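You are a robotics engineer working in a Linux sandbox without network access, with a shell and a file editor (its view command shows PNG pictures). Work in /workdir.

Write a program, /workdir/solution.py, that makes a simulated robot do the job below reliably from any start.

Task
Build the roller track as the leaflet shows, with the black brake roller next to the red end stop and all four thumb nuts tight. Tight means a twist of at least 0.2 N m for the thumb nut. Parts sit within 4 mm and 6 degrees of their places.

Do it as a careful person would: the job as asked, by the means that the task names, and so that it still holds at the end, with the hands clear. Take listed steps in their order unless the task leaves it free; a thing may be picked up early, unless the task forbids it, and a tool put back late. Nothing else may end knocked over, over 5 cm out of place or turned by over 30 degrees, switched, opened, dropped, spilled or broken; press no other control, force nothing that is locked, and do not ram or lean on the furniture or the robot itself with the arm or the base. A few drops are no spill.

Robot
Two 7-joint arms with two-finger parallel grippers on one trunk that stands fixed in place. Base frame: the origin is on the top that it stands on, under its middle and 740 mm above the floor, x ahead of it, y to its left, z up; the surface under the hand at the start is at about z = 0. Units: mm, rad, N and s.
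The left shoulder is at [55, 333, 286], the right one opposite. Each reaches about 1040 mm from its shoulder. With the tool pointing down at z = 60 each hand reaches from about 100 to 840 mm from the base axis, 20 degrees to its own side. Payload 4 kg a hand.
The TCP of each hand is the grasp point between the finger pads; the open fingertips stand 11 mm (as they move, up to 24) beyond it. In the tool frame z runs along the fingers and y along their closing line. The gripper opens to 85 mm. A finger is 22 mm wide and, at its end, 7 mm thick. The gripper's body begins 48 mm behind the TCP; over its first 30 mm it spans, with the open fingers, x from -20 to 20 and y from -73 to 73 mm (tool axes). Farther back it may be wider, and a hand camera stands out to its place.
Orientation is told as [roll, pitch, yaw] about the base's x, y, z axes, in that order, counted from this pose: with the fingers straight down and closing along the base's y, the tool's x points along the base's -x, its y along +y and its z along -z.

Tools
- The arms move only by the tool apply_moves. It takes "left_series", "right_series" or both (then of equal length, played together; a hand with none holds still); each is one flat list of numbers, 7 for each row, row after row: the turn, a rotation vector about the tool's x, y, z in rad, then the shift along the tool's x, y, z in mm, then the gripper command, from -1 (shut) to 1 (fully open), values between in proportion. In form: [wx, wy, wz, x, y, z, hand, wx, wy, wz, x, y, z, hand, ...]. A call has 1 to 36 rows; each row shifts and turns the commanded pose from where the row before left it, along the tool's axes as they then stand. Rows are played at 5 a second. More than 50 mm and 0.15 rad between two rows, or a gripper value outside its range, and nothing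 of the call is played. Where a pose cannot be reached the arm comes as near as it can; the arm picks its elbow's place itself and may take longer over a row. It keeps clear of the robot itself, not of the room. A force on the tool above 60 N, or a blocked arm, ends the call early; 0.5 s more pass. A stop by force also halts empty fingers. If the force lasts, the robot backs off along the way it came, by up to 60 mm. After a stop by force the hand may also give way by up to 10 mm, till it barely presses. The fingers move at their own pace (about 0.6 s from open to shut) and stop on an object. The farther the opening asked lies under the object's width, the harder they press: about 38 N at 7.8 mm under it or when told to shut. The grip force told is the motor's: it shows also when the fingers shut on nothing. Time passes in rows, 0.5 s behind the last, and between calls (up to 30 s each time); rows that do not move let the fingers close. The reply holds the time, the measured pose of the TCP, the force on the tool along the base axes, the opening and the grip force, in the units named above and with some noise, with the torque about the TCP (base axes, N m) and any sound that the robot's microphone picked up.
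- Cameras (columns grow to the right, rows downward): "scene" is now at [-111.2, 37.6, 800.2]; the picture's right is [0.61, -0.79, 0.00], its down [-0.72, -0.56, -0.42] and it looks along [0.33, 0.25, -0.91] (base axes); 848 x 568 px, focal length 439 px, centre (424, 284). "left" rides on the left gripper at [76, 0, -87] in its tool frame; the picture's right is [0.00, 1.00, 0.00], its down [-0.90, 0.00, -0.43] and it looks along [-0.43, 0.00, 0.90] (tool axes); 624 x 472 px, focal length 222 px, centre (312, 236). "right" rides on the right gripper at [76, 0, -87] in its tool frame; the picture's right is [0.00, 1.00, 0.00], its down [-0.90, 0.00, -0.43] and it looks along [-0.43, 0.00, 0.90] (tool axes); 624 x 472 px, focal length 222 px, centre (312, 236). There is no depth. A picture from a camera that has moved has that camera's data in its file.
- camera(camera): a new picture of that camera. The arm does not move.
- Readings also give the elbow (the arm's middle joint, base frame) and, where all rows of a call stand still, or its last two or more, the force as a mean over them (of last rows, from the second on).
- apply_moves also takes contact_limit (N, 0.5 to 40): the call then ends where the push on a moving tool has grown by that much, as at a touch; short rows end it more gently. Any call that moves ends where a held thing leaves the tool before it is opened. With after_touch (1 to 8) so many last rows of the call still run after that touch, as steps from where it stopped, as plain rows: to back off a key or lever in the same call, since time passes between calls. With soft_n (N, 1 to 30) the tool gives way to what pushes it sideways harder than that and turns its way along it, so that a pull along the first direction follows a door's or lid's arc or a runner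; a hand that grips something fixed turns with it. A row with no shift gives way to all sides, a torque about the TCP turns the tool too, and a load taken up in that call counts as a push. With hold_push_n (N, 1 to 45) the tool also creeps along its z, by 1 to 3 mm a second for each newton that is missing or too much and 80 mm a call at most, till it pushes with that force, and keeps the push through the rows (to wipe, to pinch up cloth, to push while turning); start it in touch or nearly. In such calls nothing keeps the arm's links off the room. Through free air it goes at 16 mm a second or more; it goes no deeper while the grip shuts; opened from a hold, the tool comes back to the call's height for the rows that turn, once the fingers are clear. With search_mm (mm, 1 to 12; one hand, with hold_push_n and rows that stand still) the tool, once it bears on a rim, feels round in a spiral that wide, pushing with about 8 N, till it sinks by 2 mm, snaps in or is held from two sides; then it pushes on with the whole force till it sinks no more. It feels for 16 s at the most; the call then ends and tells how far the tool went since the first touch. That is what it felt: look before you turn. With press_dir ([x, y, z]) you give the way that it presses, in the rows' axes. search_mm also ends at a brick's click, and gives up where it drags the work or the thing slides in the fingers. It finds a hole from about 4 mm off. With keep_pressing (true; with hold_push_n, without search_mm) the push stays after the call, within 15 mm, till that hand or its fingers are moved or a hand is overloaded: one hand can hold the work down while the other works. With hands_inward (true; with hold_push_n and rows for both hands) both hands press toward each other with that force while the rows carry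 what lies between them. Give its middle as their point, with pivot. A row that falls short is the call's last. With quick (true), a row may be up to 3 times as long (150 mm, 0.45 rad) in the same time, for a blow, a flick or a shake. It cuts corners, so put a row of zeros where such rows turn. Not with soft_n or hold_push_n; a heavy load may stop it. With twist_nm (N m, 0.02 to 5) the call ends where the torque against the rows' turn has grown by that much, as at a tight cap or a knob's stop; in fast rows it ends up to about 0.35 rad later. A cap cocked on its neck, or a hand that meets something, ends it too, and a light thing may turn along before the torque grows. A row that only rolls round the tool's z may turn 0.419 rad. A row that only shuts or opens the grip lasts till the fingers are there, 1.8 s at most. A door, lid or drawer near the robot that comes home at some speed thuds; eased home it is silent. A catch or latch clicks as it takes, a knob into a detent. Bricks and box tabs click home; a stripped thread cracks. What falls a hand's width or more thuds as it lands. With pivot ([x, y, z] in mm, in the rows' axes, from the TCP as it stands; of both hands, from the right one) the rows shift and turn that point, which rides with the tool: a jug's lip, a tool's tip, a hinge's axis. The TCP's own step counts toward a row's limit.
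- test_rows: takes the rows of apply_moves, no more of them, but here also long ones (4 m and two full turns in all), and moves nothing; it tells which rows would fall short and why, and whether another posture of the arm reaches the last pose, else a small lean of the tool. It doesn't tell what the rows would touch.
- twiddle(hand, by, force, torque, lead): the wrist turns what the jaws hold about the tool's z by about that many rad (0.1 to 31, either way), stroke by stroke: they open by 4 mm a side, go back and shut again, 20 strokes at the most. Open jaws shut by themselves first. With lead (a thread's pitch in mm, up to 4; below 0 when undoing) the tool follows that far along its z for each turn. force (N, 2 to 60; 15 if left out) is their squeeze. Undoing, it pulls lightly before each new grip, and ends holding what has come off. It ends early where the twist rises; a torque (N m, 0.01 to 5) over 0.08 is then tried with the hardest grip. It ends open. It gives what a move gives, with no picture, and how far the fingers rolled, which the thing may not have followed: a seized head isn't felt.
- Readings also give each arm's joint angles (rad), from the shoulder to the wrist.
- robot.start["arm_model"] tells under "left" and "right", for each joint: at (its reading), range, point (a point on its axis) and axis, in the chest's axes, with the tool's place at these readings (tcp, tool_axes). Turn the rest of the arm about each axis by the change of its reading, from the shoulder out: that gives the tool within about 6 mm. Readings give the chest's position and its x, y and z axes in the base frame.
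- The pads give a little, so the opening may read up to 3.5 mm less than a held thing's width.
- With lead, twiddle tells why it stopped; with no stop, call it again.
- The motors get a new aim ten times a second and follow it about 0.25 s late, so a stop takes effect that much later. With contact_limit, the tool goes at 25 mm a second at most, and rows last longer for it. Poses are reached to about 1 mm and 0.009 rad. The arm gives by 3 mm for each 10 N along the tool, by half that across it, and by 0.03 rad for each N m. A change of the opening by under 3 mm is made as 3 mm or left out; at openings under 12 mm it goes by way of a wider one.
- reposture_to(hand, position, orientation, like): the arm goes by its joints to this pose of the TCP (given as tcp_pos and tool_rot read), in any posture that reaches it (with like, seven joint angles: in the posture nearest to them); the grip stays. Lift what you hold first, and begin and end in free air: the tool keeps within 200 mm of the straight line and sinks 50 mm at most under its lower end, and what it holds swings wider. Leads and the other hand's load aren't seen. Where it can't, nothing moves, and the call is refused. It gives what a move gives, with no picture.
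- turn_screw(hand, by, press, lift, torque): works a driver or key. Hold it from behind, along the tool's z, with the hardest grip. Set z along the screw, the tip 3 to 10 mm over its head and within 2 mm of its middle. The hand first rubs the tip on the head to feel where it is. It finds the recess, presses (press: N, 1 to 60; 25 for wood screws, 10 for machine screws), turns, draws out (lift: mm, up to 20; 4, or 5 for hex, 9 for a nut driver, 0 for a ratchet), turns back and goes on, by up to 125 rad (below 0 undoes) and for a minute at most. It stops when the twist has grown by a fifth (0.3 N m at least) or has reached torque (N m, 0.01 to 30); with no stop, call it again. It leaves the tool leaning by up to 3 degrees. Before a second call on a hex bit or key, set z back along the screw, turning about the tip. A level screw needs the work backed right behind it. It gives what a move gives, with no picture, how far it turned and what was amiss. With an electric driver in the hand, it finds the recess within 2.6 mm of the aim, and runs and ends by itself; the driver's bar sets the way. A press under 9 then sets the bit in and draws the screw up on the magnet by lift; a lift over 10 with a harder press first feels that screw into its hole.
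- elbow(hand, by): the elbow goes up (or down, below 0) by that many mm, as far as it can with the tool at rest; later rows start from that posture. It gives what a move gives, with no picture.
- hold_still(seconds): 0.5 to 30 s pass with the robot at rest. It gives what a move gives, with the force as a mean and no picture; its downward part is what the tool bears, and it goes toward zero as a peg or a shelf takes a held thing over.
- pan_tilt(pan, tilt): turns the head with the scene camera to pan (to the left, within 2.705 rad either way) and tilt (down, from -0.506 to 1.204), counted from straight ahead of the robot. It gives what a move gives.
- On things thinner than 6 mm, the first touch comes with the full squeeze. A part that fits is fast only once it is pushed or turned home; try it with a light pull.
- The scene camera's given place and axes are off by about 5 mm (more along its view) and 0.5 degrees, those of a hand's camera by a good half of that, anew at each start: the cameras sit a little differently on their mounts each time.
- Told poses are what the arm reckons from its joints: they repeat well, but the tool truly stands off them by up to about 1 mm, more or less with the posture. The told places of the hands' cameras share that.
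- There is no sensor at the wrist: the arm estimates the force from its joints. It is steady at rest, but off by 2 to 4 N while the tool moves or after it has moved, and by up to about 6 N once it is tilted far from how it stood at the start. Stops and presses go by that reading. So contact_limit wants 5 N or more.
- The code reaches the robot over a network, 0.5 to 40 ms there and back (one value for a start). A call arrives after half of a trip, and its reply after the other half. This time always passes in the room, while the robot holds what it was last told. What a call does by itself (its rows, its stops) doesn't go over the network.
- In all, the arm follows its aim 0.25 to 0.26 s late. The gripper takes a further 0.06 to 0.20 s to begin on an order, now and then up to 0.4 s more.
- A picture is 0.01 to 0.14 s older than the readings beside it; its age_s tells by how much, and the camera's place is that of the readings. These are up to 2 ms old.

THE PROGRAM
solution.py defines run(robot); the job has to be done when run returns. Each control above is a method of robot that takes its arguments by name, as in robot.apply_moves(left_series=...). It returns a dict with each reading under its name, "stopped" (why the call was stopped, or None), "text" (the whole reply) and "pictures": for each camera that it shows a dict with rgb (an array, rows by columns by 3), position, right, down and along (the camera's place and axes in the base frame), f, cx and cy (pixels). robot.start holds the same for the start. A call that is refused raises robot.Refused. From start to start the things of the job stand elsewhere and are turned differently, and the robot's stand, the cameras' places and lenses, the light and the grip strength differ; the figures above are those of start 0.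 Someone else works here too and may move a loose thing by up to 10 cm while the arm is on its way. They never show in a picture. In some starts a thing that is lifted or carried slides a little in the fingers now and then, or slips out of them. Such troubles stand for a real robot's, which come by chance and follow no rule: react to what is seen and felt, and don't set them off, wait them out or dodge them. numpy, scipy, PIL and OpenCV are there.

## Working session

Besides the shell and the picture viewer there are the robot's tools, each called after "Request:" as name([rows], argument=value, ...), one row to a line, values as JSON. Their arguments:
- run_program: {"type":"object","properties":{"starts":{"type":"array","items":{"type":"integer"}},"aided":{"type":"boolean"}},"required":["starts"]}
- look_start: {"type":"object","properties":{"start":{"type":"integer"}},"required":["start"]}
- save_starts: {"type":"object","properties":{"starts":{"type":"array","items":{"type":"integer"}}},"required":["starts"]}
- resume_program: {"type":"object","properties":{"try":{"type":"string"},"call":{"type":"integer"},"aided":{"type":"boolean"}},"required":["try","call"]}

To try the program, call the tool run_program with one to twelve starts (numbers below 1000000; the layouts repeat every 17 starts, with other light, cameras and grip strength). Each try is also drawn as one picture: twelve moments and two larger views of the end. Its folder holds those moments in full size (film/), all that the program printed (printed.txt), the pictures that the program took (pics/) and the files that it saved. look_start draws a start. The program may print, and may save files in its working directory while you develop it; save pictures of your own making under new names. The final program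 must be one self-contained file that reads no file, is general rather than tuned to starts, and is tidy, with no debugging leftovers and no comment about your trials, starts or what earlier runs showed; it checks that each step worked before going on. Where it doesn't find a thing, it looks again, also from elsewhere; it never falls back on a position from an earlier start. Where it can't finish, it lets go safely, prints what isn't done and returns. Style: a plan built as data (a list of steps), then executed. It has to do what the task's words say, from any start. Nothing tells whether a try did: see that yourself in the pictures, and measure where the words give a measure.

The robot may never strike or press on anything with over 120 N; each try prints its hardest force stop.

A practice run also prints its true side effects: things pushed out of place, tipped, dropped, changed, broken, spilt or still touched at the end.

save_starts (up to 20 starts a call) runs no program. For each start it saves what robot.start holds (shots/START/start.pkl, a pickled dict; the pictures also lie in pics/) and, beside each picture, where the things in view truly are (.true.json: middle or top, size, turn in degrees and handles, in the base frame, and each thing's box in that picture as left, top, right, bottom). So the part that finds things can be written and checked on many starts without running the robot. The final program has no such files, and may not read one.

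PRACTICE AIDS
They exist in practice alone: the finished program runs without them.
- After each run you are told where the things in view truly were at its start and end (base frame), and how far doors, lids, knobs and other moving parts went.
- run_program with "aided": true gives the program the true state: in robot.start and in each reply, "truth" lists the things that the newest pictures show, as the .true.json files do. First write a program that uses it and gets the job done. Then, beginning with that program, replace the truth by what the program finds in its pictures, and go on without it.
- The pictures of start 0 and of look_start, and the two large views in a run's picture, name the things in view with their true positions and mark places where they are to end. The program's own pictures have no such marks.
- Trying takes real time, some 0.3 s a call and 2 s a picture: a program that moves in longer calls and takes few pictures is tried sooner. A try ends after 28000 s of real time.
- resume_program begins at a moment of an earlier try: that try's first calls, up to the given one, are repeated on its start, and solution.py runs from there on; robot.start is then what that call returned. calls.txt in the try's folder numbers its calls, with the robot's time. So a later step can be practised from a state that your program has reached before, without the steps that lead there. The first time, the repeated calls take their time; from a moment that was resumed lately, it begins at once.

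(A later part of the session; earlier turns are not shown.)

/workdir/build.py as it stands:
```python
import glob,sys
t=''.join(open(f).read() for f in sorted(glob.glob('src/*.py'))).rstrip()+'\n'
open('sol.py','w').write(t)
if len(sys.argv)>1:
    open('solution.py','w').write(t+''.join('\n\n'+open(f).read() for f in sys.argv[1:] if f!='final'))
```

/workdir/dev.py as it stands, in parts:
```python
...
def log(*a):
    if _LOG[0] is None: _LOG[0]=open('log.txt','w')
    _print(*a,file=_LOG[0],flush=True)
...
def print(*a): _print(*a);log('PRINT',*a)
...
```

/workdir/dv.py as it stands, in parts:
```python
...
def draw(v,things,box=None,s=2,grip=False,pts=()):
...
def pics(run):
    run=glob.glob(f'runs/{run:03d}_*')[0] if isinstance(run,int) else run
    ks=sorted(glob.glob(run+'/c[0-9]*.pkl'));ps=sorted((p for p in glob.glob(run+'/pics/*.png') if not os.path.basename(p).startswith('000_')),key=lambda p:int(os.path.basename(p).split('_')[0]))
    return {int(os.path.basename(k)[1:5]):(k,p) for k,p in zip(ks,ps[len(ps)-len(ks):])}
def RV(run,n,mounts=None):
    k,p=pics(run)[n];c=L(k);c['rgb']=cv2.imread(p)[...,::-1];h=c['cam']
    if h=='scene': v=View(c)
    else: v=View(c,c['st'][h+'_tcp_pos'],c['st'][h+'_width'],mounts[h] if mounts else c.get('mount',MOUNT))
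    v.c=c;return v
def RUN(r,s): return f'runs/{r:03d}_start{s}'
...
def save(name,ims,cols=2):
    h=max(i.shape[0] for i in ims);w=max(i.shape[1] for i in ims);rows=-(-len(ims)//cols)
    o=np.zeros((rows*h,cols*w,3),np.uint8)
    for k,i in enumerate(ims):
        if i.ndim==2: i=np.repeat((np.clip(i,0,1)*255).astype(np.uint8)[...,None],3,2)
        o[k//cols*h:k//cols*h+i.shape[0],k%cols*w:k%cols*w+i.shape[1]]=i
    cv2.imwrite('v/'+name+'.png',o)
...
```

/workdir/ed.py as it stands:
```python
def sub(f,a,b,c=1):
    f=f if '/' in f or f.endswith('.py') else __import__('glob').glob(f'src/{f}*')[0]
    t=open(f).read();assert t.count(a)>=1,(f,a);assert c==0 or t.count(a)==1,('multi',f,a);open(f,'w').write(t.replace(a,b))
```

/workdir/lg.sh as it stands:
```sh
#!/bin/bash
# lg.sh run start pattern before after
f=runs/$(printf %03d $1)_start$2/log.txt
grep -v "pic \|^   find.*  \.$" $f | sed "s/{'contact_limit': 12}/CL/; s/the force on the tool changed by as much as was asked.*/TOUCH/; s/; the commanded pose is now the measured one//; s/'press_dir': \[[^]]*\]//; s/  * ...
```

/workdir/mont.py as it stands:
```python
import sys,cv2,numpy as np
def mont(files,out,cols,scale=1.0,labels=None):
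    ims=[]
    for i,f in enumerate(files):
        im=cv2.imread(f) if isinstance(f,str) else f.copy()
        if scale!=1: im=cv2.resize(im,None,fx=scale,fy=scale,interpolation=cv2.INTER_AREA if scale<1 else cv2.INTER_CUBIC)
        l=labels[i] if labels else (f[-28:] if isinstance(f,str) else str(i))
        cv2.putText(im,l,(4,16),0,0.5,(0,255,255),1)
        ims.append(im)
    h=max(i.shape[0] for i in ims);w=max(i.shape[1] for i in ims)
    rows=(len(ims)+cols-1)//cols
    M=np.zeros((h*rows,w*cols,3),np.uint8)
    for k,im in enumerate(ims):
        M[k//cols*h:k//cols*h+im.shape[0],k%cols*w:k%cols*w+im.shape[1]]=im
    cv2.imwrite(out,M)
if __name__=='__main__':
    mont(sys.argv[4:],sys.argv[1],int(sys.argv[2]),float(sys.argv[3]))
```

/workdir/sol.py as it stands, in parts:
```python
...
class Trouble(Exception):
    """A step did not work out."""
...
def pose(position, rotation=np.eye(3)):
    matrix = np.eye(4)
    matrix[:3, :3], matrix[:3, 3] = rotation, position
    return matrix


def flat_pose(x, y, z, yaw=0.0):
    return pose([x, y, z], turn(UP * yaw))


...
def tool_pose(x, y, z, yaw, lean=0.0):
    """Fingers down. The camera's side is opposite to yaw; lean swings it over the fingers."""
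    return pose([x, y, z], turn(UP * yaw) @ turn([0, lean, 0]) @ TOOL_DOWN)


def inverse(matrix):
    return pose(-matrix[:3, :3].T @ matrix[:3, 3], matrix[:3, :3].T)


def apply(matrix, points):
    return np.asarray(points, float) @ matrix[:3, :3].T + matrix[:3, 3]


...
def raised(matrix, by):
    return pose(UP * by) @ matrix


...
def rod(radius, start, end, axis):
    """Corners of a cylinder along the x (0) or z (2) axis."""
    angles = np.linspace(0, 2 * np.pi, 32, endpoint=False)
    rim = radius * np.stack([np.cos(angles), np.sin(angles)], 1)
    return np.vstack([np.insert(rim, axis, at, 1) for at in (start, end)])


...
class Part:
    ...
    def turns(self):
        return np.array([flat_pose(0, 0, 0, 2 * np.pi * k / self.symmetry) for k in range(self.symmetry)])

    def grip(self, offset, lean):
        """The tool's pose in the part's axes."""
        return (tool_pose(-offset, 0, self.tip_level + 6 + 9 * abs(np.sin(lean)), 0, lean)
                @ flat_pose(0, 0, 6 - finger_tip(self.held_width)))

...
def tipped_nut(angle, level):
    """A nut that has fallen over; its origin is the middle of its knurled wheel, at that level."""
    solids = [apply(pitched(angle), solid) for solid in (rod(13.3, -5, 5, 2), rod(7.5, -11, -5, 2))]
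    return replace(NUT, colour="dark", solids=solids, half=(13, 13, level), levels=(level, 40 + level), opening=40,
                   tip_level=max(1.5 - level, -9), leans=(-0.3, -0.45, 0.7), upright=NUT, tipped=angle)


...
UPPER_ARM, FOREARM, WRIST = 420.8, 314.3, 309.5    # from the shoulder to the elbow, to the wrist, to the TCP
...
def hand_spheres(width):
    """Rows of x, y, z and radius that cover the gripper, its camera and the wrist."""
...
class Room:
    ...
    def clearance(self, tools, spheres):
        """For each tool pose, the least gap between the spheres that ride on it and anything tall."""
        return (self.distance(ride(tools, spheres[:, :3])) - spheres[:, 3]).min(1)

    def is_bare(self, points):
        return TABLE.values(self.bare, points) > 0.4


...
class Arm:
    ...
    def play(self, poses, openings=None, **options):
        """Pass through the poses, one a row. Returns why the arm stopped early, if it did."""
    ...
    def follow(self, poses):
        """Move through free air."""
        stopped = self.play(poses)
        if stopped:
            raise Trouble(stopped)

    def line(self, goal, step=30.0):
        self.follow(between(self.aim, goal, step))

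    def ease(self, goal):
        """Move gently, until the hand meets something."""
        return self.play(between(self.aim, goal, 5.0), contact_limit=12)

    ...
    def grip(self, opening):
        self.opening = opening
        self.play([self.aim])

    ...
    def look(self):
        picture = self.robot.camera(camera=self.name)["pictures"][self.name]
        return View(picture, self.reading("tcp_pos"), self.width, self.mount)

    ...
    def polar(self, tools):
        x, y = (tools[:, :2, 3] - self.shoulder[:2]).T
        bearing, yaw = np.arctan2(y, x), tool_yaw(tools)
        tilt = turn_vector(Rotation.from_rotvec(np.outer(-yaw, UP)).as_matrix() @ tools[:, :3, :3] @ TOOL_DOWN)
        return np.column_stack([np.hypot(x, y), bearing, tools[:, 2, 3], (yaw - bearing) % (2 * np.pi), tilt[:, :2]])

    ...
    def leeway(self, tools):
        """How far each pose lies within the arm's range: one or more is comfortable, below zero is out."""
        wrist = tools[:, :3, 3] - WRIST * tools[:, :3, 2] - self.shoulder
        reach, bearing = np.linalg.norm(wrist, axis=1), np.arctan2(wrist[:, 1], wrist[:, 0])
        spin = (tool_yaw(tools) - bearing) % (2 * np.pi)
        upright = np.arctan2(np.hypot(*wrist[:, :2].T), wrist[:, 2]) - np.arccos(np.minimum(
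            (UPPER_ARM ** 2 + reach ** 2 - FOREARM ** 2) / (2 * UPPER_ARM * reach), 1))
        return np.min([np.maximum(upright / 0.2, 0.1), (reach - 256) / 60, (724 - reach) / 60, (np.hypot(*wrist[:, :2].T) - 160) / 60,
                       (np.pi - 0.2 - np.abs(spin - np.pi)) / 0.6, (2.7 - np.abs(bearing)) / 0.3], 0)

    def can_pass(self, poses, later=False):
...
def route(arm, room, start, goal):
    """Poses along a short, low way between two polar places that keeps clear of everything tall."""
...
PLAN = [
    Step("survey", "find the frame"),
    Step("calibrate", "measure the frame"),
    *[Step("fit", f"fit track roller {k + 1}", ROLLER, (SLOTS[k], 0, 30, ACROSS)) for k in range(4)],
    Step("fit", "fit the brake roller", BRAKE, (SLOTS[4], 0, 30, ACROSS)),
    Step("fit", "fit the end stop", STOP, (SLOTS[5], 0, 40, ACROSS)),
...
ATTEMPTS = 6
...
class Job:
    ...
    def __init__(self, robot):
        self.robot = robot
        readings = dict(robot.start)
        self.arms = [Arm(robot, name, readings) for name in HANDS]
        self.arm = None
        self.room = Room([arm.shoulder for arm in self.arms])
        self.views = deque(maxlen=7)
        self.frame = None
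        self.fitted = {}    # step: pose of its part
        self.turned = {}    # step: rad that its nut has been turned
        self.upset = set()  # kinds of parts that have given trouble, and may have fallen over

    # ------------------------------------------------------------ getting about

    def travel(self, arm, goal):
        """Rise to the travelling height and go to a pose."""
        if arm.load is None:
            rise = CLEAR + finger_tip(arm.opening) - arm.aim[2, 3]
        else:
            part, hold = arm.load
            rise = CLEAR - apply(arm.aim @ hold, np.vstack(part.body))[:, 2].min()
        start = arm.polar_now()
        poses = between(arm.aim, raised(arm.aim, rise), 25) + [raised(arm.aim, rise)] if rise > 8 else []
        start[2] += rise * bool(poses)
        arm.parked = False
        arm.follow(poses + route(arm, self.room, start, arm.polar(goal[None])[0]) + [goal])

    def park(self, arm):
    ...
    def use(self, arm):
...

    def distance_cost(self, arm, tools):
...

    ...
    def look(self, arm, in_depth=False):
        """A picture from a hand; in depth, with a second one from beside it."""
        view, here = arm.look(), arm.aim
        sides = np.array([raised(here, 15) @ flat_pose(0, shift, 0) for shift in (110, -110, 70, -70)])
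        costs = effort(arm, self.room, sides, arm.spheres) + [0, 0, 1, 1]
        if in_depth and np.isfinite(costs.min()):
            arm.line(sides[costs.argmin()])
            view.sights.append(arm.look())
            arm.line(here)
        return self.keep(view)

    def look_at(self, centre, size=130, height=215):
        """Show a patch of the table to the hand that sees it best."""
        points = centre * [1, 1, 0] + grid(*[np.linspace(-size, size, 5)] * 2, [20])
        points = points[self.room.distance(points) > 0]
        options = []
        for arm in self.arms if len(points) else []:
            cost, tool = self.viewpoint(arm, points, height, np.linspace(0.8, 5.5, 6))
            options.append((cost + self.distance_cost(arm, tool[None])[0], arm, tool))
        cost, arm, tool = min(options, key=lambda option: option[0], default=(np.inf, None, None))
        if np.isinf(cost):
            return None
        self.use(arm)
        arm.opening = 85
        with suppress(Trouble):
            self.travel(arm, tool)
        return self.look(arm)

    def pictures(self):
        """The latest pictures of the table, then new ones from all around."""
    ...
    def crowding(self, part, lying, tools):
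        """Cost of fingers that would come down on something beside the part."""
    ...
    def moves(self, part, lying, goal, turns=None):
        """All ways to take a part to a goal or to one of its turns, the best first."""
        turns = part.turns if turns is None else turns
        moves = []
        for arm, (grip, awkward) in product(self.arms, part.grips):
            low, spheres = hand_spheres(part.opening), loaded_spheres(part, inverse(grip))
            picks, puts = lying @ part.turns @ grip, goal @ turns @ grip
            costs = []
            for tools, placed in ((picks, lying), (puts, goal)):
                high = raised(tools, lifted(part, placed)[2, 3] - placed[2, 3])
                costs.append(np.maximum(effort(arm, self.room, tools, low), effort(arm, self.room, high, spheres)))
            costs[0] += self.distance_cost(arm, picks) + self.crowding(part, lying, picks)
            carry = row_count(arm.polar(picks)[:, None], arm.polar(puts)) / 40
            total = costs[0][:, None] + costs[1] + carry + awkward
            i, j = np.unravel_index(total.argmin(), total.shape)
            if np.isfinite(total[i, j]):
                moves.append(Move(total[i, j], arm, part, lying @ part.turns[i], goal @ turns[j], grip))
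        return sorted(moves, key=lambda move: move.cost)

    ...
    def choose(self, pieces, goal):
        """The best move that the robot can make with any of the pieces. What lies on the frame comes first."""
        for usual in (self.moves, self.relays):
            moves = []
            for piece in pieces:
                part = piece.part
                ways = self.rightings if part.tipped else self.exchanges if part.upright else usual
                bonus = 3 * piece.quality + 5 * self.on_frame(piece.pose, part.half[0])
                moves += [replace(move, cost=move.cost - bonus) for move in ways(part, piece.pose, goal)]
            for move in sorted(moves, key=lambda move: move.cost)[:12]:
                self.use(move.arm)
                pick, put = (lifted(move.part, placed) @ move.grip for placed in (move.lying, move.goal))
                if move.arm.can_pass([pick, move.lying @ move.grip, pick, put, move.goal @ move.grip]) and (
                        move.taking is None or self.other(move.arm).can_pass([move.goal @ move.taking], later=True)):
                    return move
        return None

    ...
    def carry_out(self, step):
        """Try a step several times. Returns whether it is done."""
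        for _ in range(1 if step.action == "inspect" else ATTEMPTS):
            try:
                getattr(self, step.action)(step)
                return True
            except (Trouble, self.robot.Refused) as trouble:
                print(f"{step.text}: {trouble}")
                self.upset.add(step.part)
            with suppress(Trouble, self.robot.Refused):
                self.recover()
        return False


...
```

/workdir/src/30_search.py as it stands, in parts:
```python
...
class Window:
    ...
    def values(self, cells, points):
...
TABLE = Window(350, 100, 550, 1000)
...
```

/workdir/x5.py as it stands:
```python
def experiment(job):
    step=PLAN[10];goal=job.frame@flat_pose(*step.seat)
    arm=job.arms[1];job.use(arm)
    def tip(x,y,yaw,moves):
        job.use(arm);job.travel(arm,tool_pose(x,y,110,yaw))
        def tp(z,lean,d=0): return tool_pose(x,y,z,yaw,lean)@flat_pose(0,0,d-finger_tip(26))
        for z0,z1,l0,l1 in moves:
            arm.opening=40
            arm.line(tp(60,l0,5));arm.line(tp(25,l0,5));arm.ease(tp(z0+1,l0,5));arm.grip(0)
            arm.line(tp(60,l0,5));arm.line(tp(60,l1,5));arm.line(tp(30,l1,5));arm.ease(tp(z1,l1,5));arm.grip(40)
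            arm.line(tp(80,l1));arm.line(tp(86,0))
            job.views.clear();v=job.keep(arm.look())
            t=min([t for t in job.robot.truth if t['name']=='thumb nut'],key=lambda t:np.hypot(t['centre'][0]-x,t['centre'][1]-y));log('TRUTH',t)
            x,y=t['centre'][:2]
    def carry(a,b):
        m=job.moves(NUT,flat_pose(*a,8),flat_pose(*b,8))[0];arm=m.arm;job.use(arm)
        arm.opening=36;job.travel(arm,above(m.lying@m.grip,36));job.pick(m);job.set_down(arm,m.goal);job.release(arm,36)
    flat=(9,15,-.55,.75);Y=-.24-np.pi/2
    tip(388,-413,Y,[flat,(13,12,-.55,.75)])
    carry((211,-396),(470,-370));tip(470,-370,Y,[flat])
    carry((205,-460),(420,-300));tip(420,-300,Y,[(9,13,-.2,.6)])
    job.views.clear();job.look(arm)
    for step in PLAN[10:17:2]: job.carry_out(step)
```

Request:
resume_program(try="015_start16", call=163, aided=false)

```text
start 16: the program ran to its end; ended at 229 s after 236 calls; force stops 0; side effects: none; picture: runs/023_start16/film.png
truly, at the start (base frame, mm): track roller middle [440.0, 378.0, 22.0], turned 70.0 degrees; track roller middle [425.0, 338.0, 22.0], turned 70.0 degrees; track roller middle [396.0, 257.0, 22.0], turned 70.0 degrees; track roller middle [381.0, 217.0, 22.0], turned 70.0 degrees; brake roller middle [412.0, 303.0, 22.0], turned 70.0 degrees; end stop middle [542.0, -380.0, 26.0], turned -85.0 degrees; guide rail middle [302.0, -225.0, 16.0], turned -174.0 degrees; guide rail middle [387.0, -293.0, 16.0], turned -1.0 degrees; thumb nut middle [158.0, -363.0, 8.0], turned -101.0 degrees; thumb nut middle [207.0, -460.0, 8.0], turned 120.0 degrees; thumb nut middle [213.0, -396.0, 8.0], turned 89.0 degrees; thumb nut middle [388.0, -413.0, 8.0], turned 38.0 degrees;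 leaflet middle [611.0, -45.0, 133.0], turned -89.0 degrees; roller rest middle [411.0, 300.0, 6.0], turned -110.0 degrees
truly, at the end (base frame, mm): track roller middle [305.0, -4.0, 30.0], turned 90.0 degrees; track roller middle [305.0, -54.0, 30.0], turned 90.0 degrees; track roller middle [306.0, 45.0, 30.0], turned 90.0 degrees; track roller middle [305.0, 95.0, 30.0], turned 90.0 degrees; brake roller middle [306.0, -104.0, 30.0], turned 90.0 degrees; end stop middle [305.0, -144.0, 40.0], turned -90.0 degrees; guide rail middle [238.0, -31.0, 56.0], turned 90.0 degrees; guide rail middle [374.0, -30.0, 60.0], turned -90.0 degrees; thumb nut middle [158.0, -363.0, 8.0], turned -101.0 degrees; thumb nut middle [207.0, -460.0, 8.0], turned 120.0 degrees; thumb nut middle [213.0, -396.0, 8.0], turned 89.0 degrees; thumb nut middle [388.0, -413.0, 8.0], turned 38.0 degrees; leaflet middle [611.0, -45.0, 133.0], turned -89.0 degrees; yellow route label middle [266.0, 656.0, 75.0], turned -90.0 degrees; label dispenser middle [301.0, 778.0, 38.0], turned -90.0 degrees; roller rest middle [411.0, 300.0, 6.0], turned -110.0 degrees
```

```bash
cd /workdir && cut -c1-160 runs/023_start16/log.txt
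```

```text
   [1 pic left]
   [2 apply l 7 t=215.7]  [373.1   7.6 109.7] w 24.4 0.1 F [ 1.3 -0.5  1. ] Tz 0.13 q [ 0.7  0.6 -0.1 -0.1] 
left 15
  300 xxxxxxxxxx
  240 xxxxxxxxx.
  180 xxxxxxx..
  120 xxx..
   60 ..
    0 ..
  -60 ..
 -120 ..
 -180 ..
 -240 BBB..
 -300 OBBB..
 -360 BBBB..
left 120
  300 xxxxxxx..
  240 xxxxxx..
  180 xxx..
  120 ..
   60 ..
    0 ..
  -60 ..
 -120 ..
 -180 ..
 -240 OOO..
 -300 BBOOOOO..
 -360 OOOOOOOO..
   [3 apply l 20 t=221.2]  [291.7 691.7 310.2] w 24.4 0.1 F [ 0.5 -0.7  0.4] Tz 0.09 q [-0.8  0.3  0.3  1.1] 
   [4 apply r 30 t=227.8]  [374.1  -6.7 109.8] w 24.4 0.0 F [-0.4  0.3 -0.5] Tz 0.05 q [0.9 0.6 0.1 0.1] 
right 15
  300 xxxxxxxxxx
  240 xxxxxxxxx.
  180 xxxxxxx..
  120 xxx..
   60 ..
    0 ..
  -60 ..
 -120 ..
 -180 ..
 -240 BBB..
 -300 OOBB..
 -360 BBBB..
right 120
  300 xxxxxxx..
  240 xxxxxx..
  180 xxx..
  120 ..
   60 ..
    0 ..
  -60 ..
 -120 ..
 -180 ..
 -240 OOO..
 -300 OBBB..
 -360 BBBOO..
END 4 227.8
```

```bash
cd /workdir && cat > _e.py <<'E'
from ed import sub
sub('50','''        wrist = tools[:, :3, 3] - WRIST * tools[:, :3, 2] - self.shoulder
        reach, bearing''','''        wrist = tools[:, :3, 3] - WRIST * tools[:, :3, 2] - self.shoulder
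        to_other_arm = np.hypot(wrist[:, 0], wrist[:, 1] + 2 * self.shoulder[1])
        reach, bearing''')
sub('50','''        return np.min([np.maximum(upright / 0.2, 0.1), (reach - 256) / 60, (724 - reach) / 60, (np.hypot(*wrist[:, :2].T) - 160) / 60,
                       (np.pi - 0.2 - np.abs(spin - np.pi)) / 0.6, (2.7 - np.abs(bearing)) / 0.3], 0)''',
'''        return np.min([np.maximum(upright / 0.2, 0.1), (reach - 256) / 60, (724 - reach) / 60,
                       (np.hypot(*wrist[:, :2].T) - 160) / 60, (to_other_arm - 175) / 70,
                       (np.pi - 0.2 - np.abs(spin - np.pi)) / 0.6, (2.7 - np.abs(bearing)) / 0.3], 0)''')
sub('60','''    def travel(self, arm, goal):
        """Rise to the travelling height and go to a pose."""
        if arm.load''','''    def way(self, arm, goal):
        """Poses that rise to the travelling height and lead to a goal."""
        if arm.load''')
sub('60','''        arm.parked = False
        arm.follow(poses + route(arm, self.room, start, arm.polar(goal[None])[0]) + [goal])
''','''        return poses + route(arm, self.room, start, arm.polar(goal[None])[0]) + [goal]

    def travel(self, arm, goal):
        """Go to a pose. Where the robot is in its own way, step aside and go on from there."""
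        arm.parked = False
        stopped = arm.play(self.way(arm, goal))
        if stopped == "out of reach":
            steps = np.array([pose(shift) @ arm.aim for shift in rod(60, 0, 25, 2)])
            arm.ease(steps[np.minimum(arm.leeway(steps), self.room.clearance(steps, arm.spheres) / 20).argmax()])
            arm.follow(self.way(arm, goal))
        elif stopped:
            raise Trouble(stopped)
''')
sub('60','''            arm.line(sides[costs.argmin()])
            view.sights.append(arm.look())
            arm.line(here)
''','''            with suppress(Trouble):
                arm.line(sides[costs.argmin()])
                view.sights.append(arm.look())
            arm.line(here)
''')
sub('60','''        self.upset = set()  # kinds of parts that have given trouble, and may have fallen over
''','''        self.upset = set()  # kinds of parts that have given trouble, and may have fallen over
        self.move = None    # the one under way
        self.failed = []    # moves that ended in trouble
''')
sub('60','''            costs[0] += self.distance_cost(arm, picks) + self.crowding(part, lying, picks)
''','''            costs[0] += self.distance_cost(arm, picks) + self.crowding(part, lying, picks)
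            for failed in self.failed:
                change = np.abs(inverse(failed.lying @ failed.grip) @ picks - np.eye(4))
                costs[0] += 0.7 * (failed.arm is arm) * (change[:, :3] < [0.15, 0.15, 0.15, 12]).all((1, 2))
''')
sub('60','''later=True)):
                    return move''','''later=True)):
                    self.move = move
                    return move''')
sub('60','''        for _ in range(1 if step.action == "inspect" else ATTEMPTS):
            try:''','''        for _ in range(1 if step.action == "inspect" else ATTEMPTS):
            self.move = None
            try:''')
sub('60','''                self.upset.add(step.part)
''','''                self.upset.add(step.part)
                self.failed += [self.move] if self.move else []
''')
E
python3 _e.py; python3 build.py; python3 mock.py
```

```text
0 calr93/93/95/96 call98/100/100/96 trL trL trL-0.2 trL-0.2 brL-0.2 enL-0.2 guL guL-0.4(2.1) thL [l4.8] thL [l4.8] thL-0.2 [r4.8] thR-0.4 [r4.8] | rows 715 gap 26 top 141 1s
1 calr95/100/100/98 call100/96/100/96 trL trL-0.2 trR-0.2(2.6) trR-0.2(2.2) brR-0.2 enR guR guR thR [r4.8] thR-0.2 [r4.8] thR-0.4 [l4.8] th missing [l4.8] | rows 705 gap 26 top 139 1s
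2 calr98/96/98/96 call96/98/100/100 trL-0.2 trL-0.2 trL-0.2 trL-0.2 brL enL guL guL-0.2 thL-0.2 [l2.8-0.4] thL [l4.8] thL+0.2 [l4.8] thR(2.7) [r4.8] | rows 736 gap 7 top 139 1s
3 calr100/100/100/96 call100/99/100/96 trL trL trL trL brL enR guR guR-0.2 thR [r4.8] thR-0.2 [r4.8] thL-0.4(2.5) [l4.8] thL-0.4(2.6) [l4.8] | rows 747 gap 24 top 139 1s
4 calr88/88/93/96 call97/100/100/98 trL trL trL trL-0.2 brL enL-0.2 guL guL-0.2 thL [l4.8] thL [l4.8] thL-0.4 [r4.8] thR-0.2 [r4.8] | rows 668 gap 35 top 141 1s
5 calr88/91/90/96 call98/95/100/97 trL trL-0.2 trL-0.2 trL-0.2(2.0) brL-0.4(2.0) enL-0.2 guL guL-0.2(2.7) thL [l4.8] thL [l4.8] thL-0.4 [r2.8+0.4] thR-0.2 [r4.8] | rows 699 gap 16 top 141 1s
6 calr79/82/95/96 call100/99/100/96 trL trL trL trL brL-0.2 enL-0.2 guL guL thL [l4.8] thL [l4.8] thR-0.2 [r2.0+0.3] thR-0.4 [r4.8] | rows 702 gap 41 top 141 1s
7 calr98/99/100/96 call93/100/97/100 trL-0.2 trL-0.2 trL trL brL enL guL guL thL-0.4 [r4.8] thR+0.2 [l4.8] thL [l4.8] thL-0.4 [l4.8] | rows 737 gap 28 top 139 1s
8 calr99/96/98/96 call95/100/99/100 trL-0.2 trL-0.2 trL-0.2 trL-0.2 brL enL guL guL-0.4(2.3) thL-0.2 [l3.0-0.4] thL [l4.8] thL [l4.8] thL+0.2 [l4.8] | rows 632 gap 16 top 139 1s
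9 calr100/100/100/96 call96/100/99/100 trR-0.2(2.6) trL-0.4(3.2) trL-0.4(2.3) trL-0.4(2.3) brL-0.4(2.5) enL guL guL thL-0.2 [r4.8] thR [r2.6] thR-0.2 [r4.8] thL-0.4(2.3) [l4.8] | rows 783 gap 17 top 139 1s
10 calr100/100/100/96 call96/100/97/100 trL trL trL-0.2 trL-0.2 brL-0.2 enL guL guL thL-0.2 [r4.8] thR [r4.8] thR-0.2 [r4.8] thL-0.4(2.6) [l4.8] | rows 697 gap 23 top 139 1s
11 calr100/100/100/96 call96/100/97/100 trL trL trL trL brL enL guL guL thL-0.4 [r4.8] thL-0.2(2.1) [l4.8] thL+0.4 [l4.8] thL-0.4 [l4.8] | rows 692 gap 29 top 139 1s
12 calr80/82/86/96 call96/100/100/95 trL trL trL trL brL enL guL guL thL-0.2 [l4.8] thL-0.4 [l4.8] thL-0.4 [r4.8] thR+0.4 [l4.8] | rows 718 gap 29 top 139 1s
13 calr100/98/100/96 call100/100/100/96 trL-0.2 trL-0.2 trL-0.2 trL-0.2 brL-0.2 enR guR guR-0.2 thR-0.2 [r4.8] thL-0.4(2.6) [l4.8] thL-0.4 [l4.8] thL-0.4(2.2) [l4.8] | rows 776 gap 27 top 139 1s
14 calr100/98/100/96 call100/98/96/100 trL trL trR-0.4(2.9) trR-0.4(2.6) brR enR guR guR-0.2 thR-0.2 [r4.8] thR [r4.8] thR [r4.8] thR [r4.8] | rows 628 gap 21 top 139 1s
15 calr96/96/100/96 call100/96/96/100 trL trL trR-0.2(3.2) trR-0.4(3.3) brR enR guR guR-0.2 thR [r3.3] thR [r4.8] thR [r4.8] thR [r4.8] | rows 671 gap 18 top 139 1s
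16 calr100/98/100/95 call100/96/100/95 trL trL trL trL brL enR guR guR thR [r4.8] thR-0.4 [r4.8] thR-0.4 [l4.8] thL-0.4(2.4) [l4.8] | rows 780 gap 22 top 139 1s
```

```bash
cd /workdir && sed -i 's/(9,13,-.2,.6)/(9,13,-.35,.6)/' x5.py && python3 res.py 15 16 10 x5.py
```

```text
resume at call 163
```

Request:
resume_program(try="015_start16", call=163, aided=true)

```text
start 16: the program ran to its end; ended at 501 s after 234 calls; force stops 1, the hardest at 60 N; side effects: none; picture: runs/024_start16/film.png
truly, at the start (base frame, mm): track roller middle [440.0, 378.0, 22.0], turned 70.0 degrees; track roller middle [425.0, 338.0, 22.0], turned 70.0 degrees; track roller middle [396.0, 257.0, 22.0], turned 70.0 degrees; track roller middle [381.0, 217.0, 22.0], turned 70.0 degrees; brake roller middle [412.0, 303.0, 22.0], turned 70.0 degrees; end stop middle [542.0, -380.0, 26.0], turned -85.0 degrees; guide rail middle [302.0, -225.0, 16.0], turned -174.0 degrees; guide rail middle [387.0, -293.0, 16.0], turned -1.0 degrees; thumb nut middle [158.0, -363.0, 8.0], turned -101.0 degrees; thumb nut middle [207.0, -460.0, 8.0], turned 120.0 degrees; thumb nut middle [213.0, -396.0, 8.0], turned 89.0 degrees; thumb nut middle [388.0, -413.0, 8.0], turned 38.0 degrees; leaflet middle [611.0, -45.0, 133.0], turned -89.0 degrees; roller rest middle [411.0, 300.0, 6.0], turned -110.0 degrees
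truly, at the end (base frame, mm): track roller middle [305.0, -4.0, 30.0], turned 90.0 degrees; track roller middle [305.0, -54.0, 30.0], turned 90.0 degrees; track roller middle [306.0, 45.0, 30.0], turned 90.0 degrees; track roller middle [305.0, 95.0, 30.0], turned 90.0 degrees; brake roller middle [306.0, -104.0, 30.0], turned 90.0 degrees; end stop middle [305.0, -144.0, 40.0], turned -90.0 degrees; guide rail middle [238.0, -31.0, 56.0], turned 90.0 degrees; guide rail middle [374.0, -30.0, 56.0], turned -90.0 degrees; thumb nut middle [373.0, -182.0, 62.0], turned -98.0 degrees; thumb nut middle [237.0, 122.0, 62.0], turned 91.0 degrees; thumb nut middle [373.0, 122.0, 62.0], turned 91.0 degrees; thumb nut middle [237.0, -182.0, 62.0], turned 23.0 degrees; leaflet middle [611.0, -45.0, 133.0], turned -89.0 degrees; narrow label roll middle [405.0, -705.0, 37.0], turned 0.0 degrees; print head middle [305.0, -705.0, 19.0], turned -90.0 degrees; platen roller middle [229.0, -702.0, 17.0], turned 0.0 degrees
fit thumb nut 2: stopped in row 3 (right hand): the force on the tool passed its limit at 60 N (the readings are from after the stop); the commanded pose is now the measured one
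```

```bash
cd /workdir && grep -v "^   \[\|find thumb nut  \.$" runs/024_start16/log.txt | cut -c1-200 | head -90
```

```text
TRUTH {'name': 'thumb nut', 'centre': [383.0, -416.0, 13.0], 'size': [27.0, 27.0, 16.0], 'yaw': -17.0, 'tilt': 90, 'foot_top_z': [-5.0, 30.0]}
TRUTH {'name': 'thumb nut', 'centre': [385.0, -417.0, 8.0], 'size': [27.0, 27.0, 16.0], 'yaw': -82.0, 'tilt': 180, 'foot_top_z': [0.0, 16.0]}
   measure_load [  1.9  -0.   23.2  -0.  399.9   0. ] change [ 0.8  0.1 -0.1]  err [-2.5  0.9  0.1]
   measure_load [  2.   -0.   23.1  -0.1 396.3   0. ] change [-0.1  0.1 -3.5]  err [-1.6  1.6 -0.1]
TRUTH {'name': 'thumb nut', 'centre': [469.0, -372.0, 13.0], 'size': [27.0, 27.0, 16.0], 'yaw': -13.0, 'tilt': 90, 'foot_top_z': [-5.0, 30.0]}
   measure_load [  2.3  -0.   23.1  -0.  400.3   0. ] change [0.6 0.  0.3]  err [-2.6  0.6  0. ]
   measure_load [  2.2  -0.1  23.1  -0.  401.6   0. ] change [0.  0.1 1.3]  err [-1.3  1.1 -0.5]
TRUTH {'name': 'thumb nut', 'centre': [425.0, -292.0, 8.0], 'size': [27.0, 27.0, 16.0], 'yaw': 68.0, 'tilt': 0, 'foot_top_z': [0.0, 16.0]}
== 10 fit thumb nut 1 call 78 t=320.9 cpu=1
   find thumb nut 0.74 [ 424.2 -292.2    8.    -0.1    0. ] err [-0.8 -0.2  0. ]; 0.70 FALLEN180 [ 383.8 -418.3    5.     1.3   -0. ] err [-1.2 -1.3 -3. ]; 0.51 FALLEN45 [ 468.7 -375.9   13.   180.   
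   choose  right -1.88 [ 424.2 -292.2    8.  -112.6   -0. ] lean -0.0 off 0 relay False
   find thumb nut 0.85 [ 424.2 -291.9    7.9    0.1   -0. ] err [-0.8  0.1 -0.1]; 0.72 FALLEN180 [ 383.6 -417.8    5.     9.8   -0. ] err [-1.4 -0.8 -3. ]; 0.66 FALLEN90 [ 467.  -373.9   13.2 -100.5  
   choose  right -2.22 [ 424.2 -291.9    7.9 -112.4   -0. ] lean -0.0 off 0 relay False
   measure_load [-1.2  0.1 20.3  0.1  0.2 -0. ] change [0.7 0.  0.2]  err [-1.  -1.6 -0.1]
   measure_load [-1.2  0.2 20.3  0.1  4.9 -0. ] change [ 0.  -0.   4.7]  err [ 0.7 -1.8 -0.5]
   seat_in [0. 0. 0. 0. 0. 0.]
   seated fit thumb nut 1 [ 1.7  0.   0.1  0.   0.  -0.1] err [-0.  -0.9  0.1]
== 12 fit thumb nut 2 call 99 t=343.0 cpu=4
   find thumb nut 0.72 FALLEN180 [ 383.6 -417.8    5.     9.8   -0. ] err [-1.4 -0.8 -3. ]; 0.66 FALLEN90 [ 467.  -373.9   13.2 -100.5   -0. ] err [-2.  -1.9  0.2] .
   choose  FALLEN90 right -0.47 [ 467.  -373.9   13.2 -100.5   -0. ] lean 0.3 off 5 relay True
   find thumb nut 0.79 FALLEN90 [ 467.4 -374.6   13.2 -103.5    0. ] err [-1.6 -2.6  0.2]; 0.74 FALLEN180 [ 384.2 -416.3    5.3    6.    -0. ] err [-0.8  0.7 -2.7] .
   choose  FALLEN90 right -1.33 [ 467.4 -374.6   13.2 -103.5    0. ] lean 0.3 off 5 relay True
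   measure_load [    1.6    -0.     18.1  -469.5    -0.  -3106.3] change [0.2 0.1 0. ]  err [-1.8 -2.7  0.3] 89.9
   measure_load [    1.8     0.     17.6  -462.5    -0.  -3107.3] change [0.4 0.4 4.5]  err [-0.9 -0.7  3.7] 23.8
PRINT fit thumb nut 2: stopped in row 3 (right hand): the force on the tool passed its limit at 60 N (the readings are from after the stop); the commanded pose is now the measured one
   measure_load [    2.1    -0.     17.2  -453.6    -0.  -3108.6] change [0.3 0.3 5.7]  err [-1.7 -4.2  1.5] 87.9
   find thumb nut 0.77 FALLEN90 [ 438.6 -290.9   13.4 -108.     0. ] err [-1.4 -2.9  0.4] .
   choose  FALLEN90 right -1.24 [ 438.6 -290.9   13.4 -108.     0. ] lean 0.3 off 5 relay True
   find thumb nut 0.81 FALLEN90 [ 438.6 -290.4   13.2 -107.4   -0. ] err [-1.4 -2.4  0.2] .
   choose  FALLEN90 right -1.35 [ 438.6 -290.4   13.2 -107.4   -0. ] lean 0.3 off 5 relay True
   measure_load [   1.    -0.    18.4  469.4    0.  3106.3] change [0.1 0.1 0. ]  err [-2.1 -2.9  0.3] 89.8
   measure_load [   1.1   -0.1   17.7  462.     0.  3107.4] change [0.3 0.6 4.8]  err [-1.1 -0.8  4. ] 23.9
   find thumb nut 0.83 [ 156.6 -363.2    8.     0.1    0. ] err [-1.4 -0.2 -0. ]; 0.65 FALLEN180 [ 384.2 -418.1    5.    -1.1    0. ] err [-0.8 -1.1 -3. ]; 0.62 [ 371.  -286.1    8.    -0.     0. ] er
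   choose  right -1.43 [ 371.  -286.1    8.   112.5   -0. ] lean -0.0 off 0 relay False
   find thumb nut 0.85 [ 371.1 -285.7    8.2   -0.3    0. ] err [-0.9  0.3  0.2]; 0.76 [ 156.1 -362.8    8.    -0.     0. ] err [-1.9  0.2  0. ]; 0.75 FALLEN180 [ 384.1 -417.1    5.5    1.5   -0. ] er
   choose  right -2.24 [ 371.1 -285.7    8.2  112.2   -0. ] lean -0.0 off 0 relay False
   measure_load [-0.2 -0.  20.4  0.   0.4 -0. ] change [ 0.2 -0.   0.4]  err [-0.9  0.6  0.1]
   measure_load [-0.3 -0.  20.5  0.   8.2 -0. ] change [ 0.1 -0.2  7.8]  err [-0.1  0.1 -0.6]
   seat_in [0. 0. 0. 0. 0. 0.]
   seated fit thumb nut 2 [ 0.8 -0.3 -0.8  0.  -0.   0.2] err [-0.4  0.1 -0.8]
== 14 fit thumb nut 3 call 157 t=410.2 cpu=9
   find thumb nut 0.76 [ 156.1 -362.8    8.    -0.     0. ] err [-1.9  0.2  0. ]; 0.75 FALLEN180 [ 384.1 -417.1    5.5    1.5   -0. ] err [-0.9 -0.1 -2.5] .
   choose  FALLEN180 right 0.05 [ 384.1 -417.1    5.5   69.     0. ] lean 0.7 off 12 relay True
   find thumb nut 0.78 [ 156.7 -362.4    8.    -0.1    0. ] err [-1.3  0.6  0. ]; 0.77 FALLEN180 [ 384.5 -416.6    5.1    2.4   -0. ] err [-0.5  0.4 -2.9] .
   choose  FALLEN180 right -0.30 [ 384.5 -416.6    5.1   69.9   -0. ] lean 0.7 off 12 relay True
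   measure_load [  -5.5   -0.1   24.9   -0.  -700.    -0. ] change [-0.7  0.  -0. ]  err [-1.  -0.1 -2.9] -27.0
   measure_load [  -5.6   -0.1   24.8    0.  -699.7   -0. ] change [0.1 0.1 0.3]  err [ 0.3  2.5 -0.4] -57.6
   find thumb nut 0.65 FALLEN90 [ 471.3 -392.5   13.4   58.4   -0. ] err [0.3 1.5 0.4] .
   choose  FALLEN90 right 0.06 [ 471.3 -392.5   13.4   58.4   -0. ] lean 0.3 off 5 relay True
   find thumb nut 0.78 FALLEN90 [ 471.6 -391.6   13.4   60.3    0. ] err [0.6 2.4 0.4] .
   choose  FALLEN90 right -0.74 [ 471.6 -391.6   13.4   60.3    0. ] lean 0.3 off 5 relay True
   measure_load [   -0.2    -0.     17.6  -469.3    -0.  -3106.3] change [0.3 0.1 0.1]  err [0.9 2.6 0.5] -89.9
   measure_load [   0.1   -0.    17.1  462.1    0.  3107.4] change [0.4 0.4 4.7]  err [-0.2 -0.7  4.6] 25.6
   find thumb nut 0.64 [ 469.3 -454.8    8.    -0.1   -0. ] err [-0.7  0.2  0. ] .
   choose  right -0.97 [ 469.3 -454.8    8.  -112.6    0. ] lean -0.2 off -4 relay False
   find thumb nut 0.87 [ 468.7 -454.5    8.2    0.2    0. ] err [-1.3  0.5  0.2] .
   choose  right -1.80 [ 468.7 -454.5    8.2 -112.3   -0. ] lean -0.2 off -4 relay False
   measure_load [  1.   -0.   21.5   0.  200.5  -0. ] change [ 0.5 -0.   0.5]  err [-1.5 -1.   0.2]
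   measure_load [  0.9  -0.   21.6  -0.  210.4  -0. ] change [ 0.2 -0.1  9.9]  err [-1.1 -0.8 -0.1]
   seat_in [0. 0. 0. 0. 0. 0.]
   seated fit thumb nut 3 [ 1.3 -0.6  0.6  0.   0.   0.2] err [-0.5 -0.5  0.6]
== 16 fit thumb nut 4 call 213 t=473.4 cpu=13
   find thumb nut 0.78 [ 156.7 -362.4    8.    -0.1    0. ] err [-1.3  0.6  0. ] .
   choose  left 0.51 [ 156.7 -362.4    8.  -157.6   -0. ] lean -0.4 off -7 relay False
   find thumb nut 0.88 [ 158.4 -363.1    8.5   -0.2    0. ] err [ 0.4 -0.1  0.5] .
   choose  left -1.09 [ 158.4 -363.1    8.5 -157.7   -0. ] lean -0.4 off -7 relay False
   measure_load [  1.9   0.   23.1  -0.  400.5  -0. ] change [ 0.3 -0.   0.5]  err [ 0.5 -0.   0.5]
   measure_load [  1.8   0.   23.2  -0.1 410.3   0. ] change [0.1 0.  9.9]  err [-0.1 -0.5 -0. ]
   seat_in [0. 0. 0. 0. 0. 0.]
   seated fit thumb nut 4 [ 1.  -0.4 -0.2  0.   0.  -0.6] err [-0.2 -0.  -0.2]
END 234 501.1
```

```bash
cd /workdir && W=250 ./lg.sh 24 16 "passed its limit" 6 12; python3 - <<'E'
from dv import *
run=RUN(24,16)
ks=[k for k in pics(run) if 108<k<122]
print(ks)
save('a',[draw(RV(run,k),[],None,1) for k in ks[:4]],2)
E
```

```text
 [107 r 2 t=354.1] [ 465.9 -379.1 59. ] w 40.0 0.1 F [-0.7 1.1 1.3] Tz 0.11 q [-0.2 0.6 0.2 -0.8] 
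 [108 r 6 t=355.8] CL [ 466.4 -378.5 31. ] w 40.0 0.0 F [0. 1.4 0.1] Tz 0.27 q [-0.2 0.7 0.2 -0.8] 
 [109 r 1 t=356.7] [ 466.4 -378.5 31. ] w 24.8 30.2 F [-0.2 1.5 0.1] Tz 0.28 q [-0.2 0.7 0.2 -0.8] 
 measure_load [ 1.6 -0. 18.1 -469.5 -0. -3106.3] change [0.2 0.1 0. ] err [-1.8 -2.7 0.3] 89.9
 [111 r 17 t=360.6] [ 432.4 -277.4 104.4] w 24.8 31.1 F [-3. -0.6 2.9] Tz 0.3 q [ 1.5 1. 1. -2.1] 
 measure_load [ 1.8 0. 17.6 -462.5 -0. -3107.3] change [0.4 0.4 4.5] err [-0.9 -0.7 3.7] 23.8
 [113 r 3 t=362.1] [ 438.9 -282.5 37.9] w 24.8 31.0 F [-0.2 -1.8 1.6] Tz 0.18 q [ 1.4 1.1 0.9 -2.1] stops so far: 1, the hardest at 60 N | stopped in row 3 (right hand): the force on the tool passed its limit at 60 N (the readings are from after the 
PRINT fit thumb nut 2: stopped in row 3 (right hand): the force on the tool passed its limit at 60 N (the readings are from after the stop)
 [114 r 16 t=365.9] [ 437.2 -292.9 116.6] w 24.8 30.7 F [-2. 0.7 -2. ] Tz -0.02 q [ 0.1 0.4 0.4 -1.1] stops so far: 1, the hardest at 60 N
 measure_load [ 2.1 -0. 17.2 -453.6 -0. -3108.6] change [0.3 0.3 5.7] err [-1.7 -4.2 1.5] 87.9
 [116 r 3 t=367.0] [ 437.3 -294. 43.2] w 24.8 31.1 F [-1.2 -0.1 -0.2] Tz 0.07 q [ 0. 0.6 0.2 -0.9] stops so far: 1, the hardest at 60 N
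 [117 r 4 t=368.3] CL [ 437.3 -293.7 31. ] w 24.8 30.6 F [-1.4 0.4 6.6] Tz 0.02 q [-0. 0.6 0.2 -0.8] stops so far: 1, the hardest at 60 N
 [118 r 1 t=369.0] CL [ 437.3 -293.7 31. ] w 24.8 31.3 F [-1.4 0.5 6.6] Tz 0.0 q [-0. 0.6 0.2 -0.8] stops so far: 1, the hardest at 60 N
 [119 r 1 t=370.4] [ 437.1 -293.9 31. ] w 34.0 0.0 F [ 0. 0.1 -1.3] Tz 0.0 q [-0. 0.6 0.2 -0.8] stops so far: 1, the hardest at 60 N
 [120 r 5 t=371.9] [ 436.8 -292.6 109. ] w 34.0 0.0 F [-0.1 -1.2 -0.5] Tz -0.18 q [ 0.1 0.4 0.4 -1.1] stops so far: 1, the hardest at 60 N
 find thumb nut 0.77 FALLEN90 [ 438.6 -290.9 13.4 -108. 0. ] err [-1.4 -2.9 0.4] .
 choose FALLEN90 right -1.24 [ 438.6 -290.9 13.4 -108. 0. ] lean 0.3 off 5 relay True
 [123 r 2 t=373.3] [ 434.9 -293.8 108.3] w 40.0 0.1 F [ 1.2 0. -0.1] Tz -0.04 q [ 0.1 0.4 0.3 -1.1] stops so far: 1, the hardest at 60 N
 [125 r 4 t=374.8] [ 539.3 -327.7 124.3] w 40.0 0.0 F [-2.3 2.1 -1.1] Tz -0.12 q [ 0.1 0.6 0.4 -1.2] stops so far: 1, the hardest at 60 N
[110, 112, 115, 121]
```

View /workdir/v/a.png

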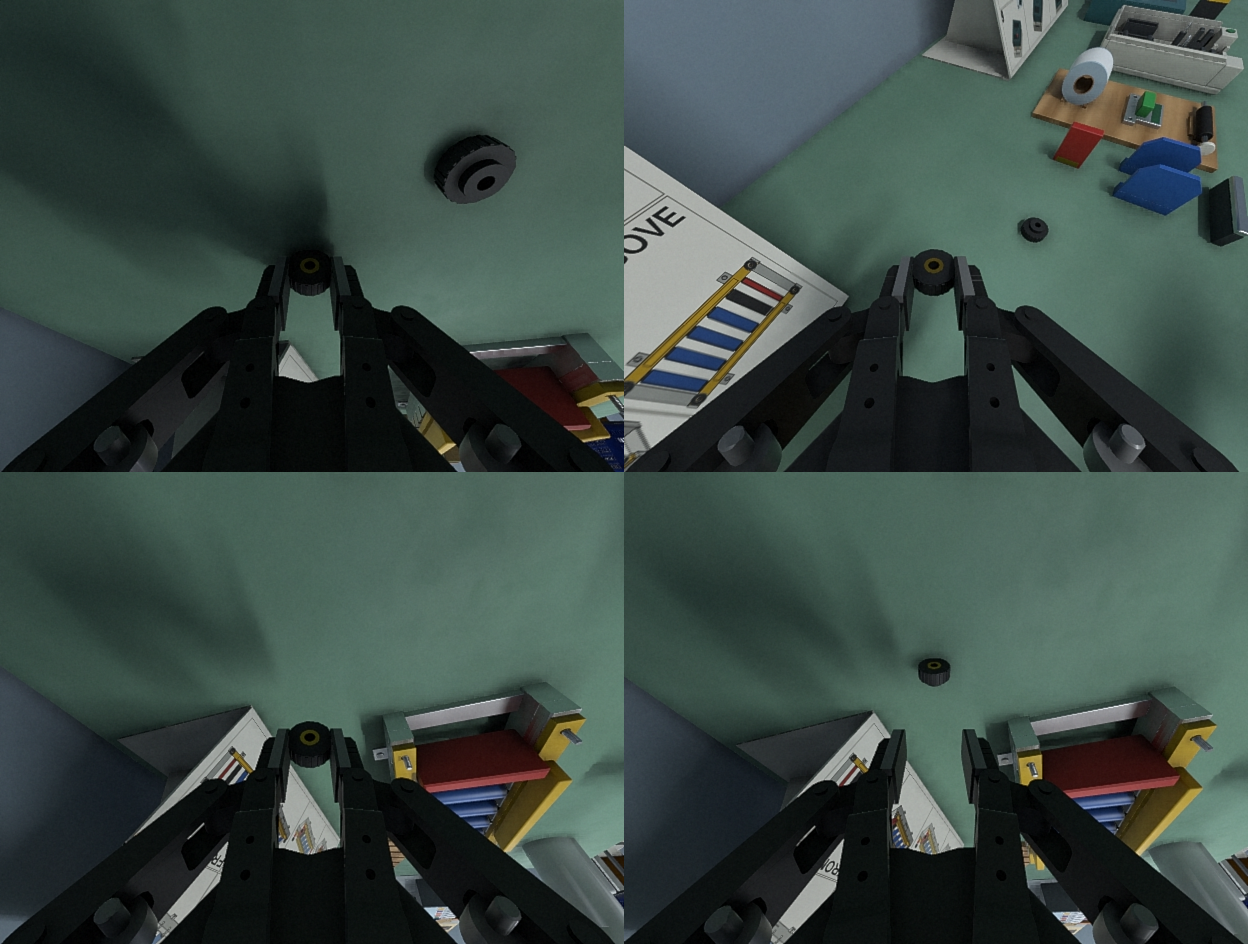

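```bash
cd /workdir && cat > _e.py <<'E'
from ed import sub
sub('15','''UPSIDE_DOWN,
          replace(tipped_nut(np.pi / 2, 13.3), symmetry=1), replace(tipped_nut(np.pi / 4, 13), symmetry=1)]''','''UPSIDE_DOWN, replace(tipped_nut(np.pi / 2, 13.3), symmetry=1)]''')
sub('45','''        return TABLE.values(self.bare, points) > 0.4
''','''        return TABLE.values(self.bare, points) > 0.4

    def overhang(self, tool):
        """How much of a leaning hand's body would be low over something."""
        spheres = hand_spheres(40)
        centres = apply(tool, spheres[:, :3])
        low = centres[(centres[:, 2] - spheres[:, 3] < 85) & (spheres[:, 2] < -70)]
        return (~self.is_bare(low[:, None] + rod(35, 0, 0, 2)[:32:4])).sum() / 8
''')
sub('60','''                moves += [replace(move, relay=True) for move in self.moves(part, lying, goal, turns=part.turns[:1])]
''','''                for move in self.moves(part, lying, goal, turns=part.turns[:1]):
                    overhang = self.room.overhang(move.lying @ move.grip) + self.room.overhang(goal @ move.grip)
                    moves.append(replace(move, cost=move.cost + 3 * overhang, relay=True))
''')
sub('60','''        arm.line(raised(spot, 14) @ inverse(arm.load[1]))
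''','')
E
python3 _e.py; cat > x7.py <<'E'
def experiment(job):
    arm=job.arms[1];job.use(arm)
    P=flat_pose(387,-293,0,np.radians(-1))
    arm.opening=0
    job.travel(arm,P@tool_pose(0,-35,115,np.pi));arm.line(P@tool_pose(0,-35,26+24,np.pi));arm.ease(P@tool_pose(0,15,26+24,np.pi))
    arm.line(P@tool_pose(0,15,115,np.pi));arm.grip(40)
    job.views.clear();job.look(arm)
    log([t for t in job.robot.truth if t['name']=='guide rail'])
    for step in PLAN[8:10]: job.carry_out(step)
E
python3 res.py 15 16 8 x7.py
```

```text
resume at call 120
```

Request:
resume_program(try="015_start16", call=120, aided=true)

```text
start 16: the program ran to its end; ended at 870 s after 378 calls; force stops 0; side effects: none; picture: runs/025_start16/film.png
truly, at the start (base frame, mm): track roller middle [440.0, 378.0, 22.0], turned 70.0 degrees; track roller middle [425.0, 338.0, 22.0], turned 70.0 degrees; track roller middle [396.0, 257.0, 22.0], turned 70.0 degrees; track roller middle [381.0, 217.0, 22.0], turned 70.0 degrees; brake roller middle [412.0, 303.0, 22.0], turned 70.0 degrees; end stop middle [542.0, -380.0, 26.0], turned -85.0 degrees; guide rail middle [302.0, -225.0, 16.0], turned -174.0 degrees; guide rail middle [387.0, -293.0, 16.0], turned -1.0 degrees; thumb nut middle [158.0, -363.0, 8.0], turned -101.0 degrees; thumb nut middle [207.0, -460.0, 8.0], turned 120.0 degrees; thumb nut middle [213.0, -396.0, 8.0], turned 89.0 degrees; thumb nut middle [388.0, -413.0, 8.0], turned 38.0 degrees; leaflet middle [611.0, -45.0, 133.0], turned -89.0 degrees; roller rest middle [411.0, 300.0, 6.0], turned -110.0 degrees
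truly, at the end (base frame, mm): track roller middle [305.0, -4.0, 30.0], turned 90.0 degrees; track roller middle [305.0, -54.0, 30.0], turned 90.0 degrees; track roller middle [306.0, 45.0, 30.0], turned 90.0 degrees; track roller middle [305.0, 95.0, 30.0], turned 90.0 degrees; brake roller middle [306.0, -104.0, 30.0], turned 90.0 degrees; end stop middle [305.0, -144.0, 40.0], turned -90.0 degrees; guide rail middle [373.0, -30.0, 56.0], turned -90.0 degrees; guide rail middle [386.0, -266.0, 16.0], turned 0.0 degrees; thumb nut middle [158.0, -363.0, 8.0], turned -101.0 degrees; thumb nut middle [207.0, -460.0, 8.0], turned 120.0 degrees; thumb nut middle [213.0, -396.0, 8.0], turned 89.0 degrees; thumb nut middle [388.0, -413.0, 8.0], turned 38.0 degrees; leaflet middle [611.0, -45.0, 133.0], turned -89.0 degrees; print head middle [305.0, -705.0, 19.0], turned -90.0 degrees; narrow label roll middle [405.0, -705.0, 37.0], turned 0.0 degrees; platen roller middle [229.0, -702.0, 17.0], turned 0.0 degrees
fit guide rail 1: the guide rail is not in its seat
fit guide rail 1: the guide rail is not in its seat
fit guide rail 2: no guide rail found within reach
fit guide rail 2: no guide rail found within reach
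fit guide rail 2: no guide rail found within reach
fit guide rail 2: no guide rail found within reach
fit guide rail 2: no guide rail found within reach
fit guide rail 2: no guide rail found within reach
```

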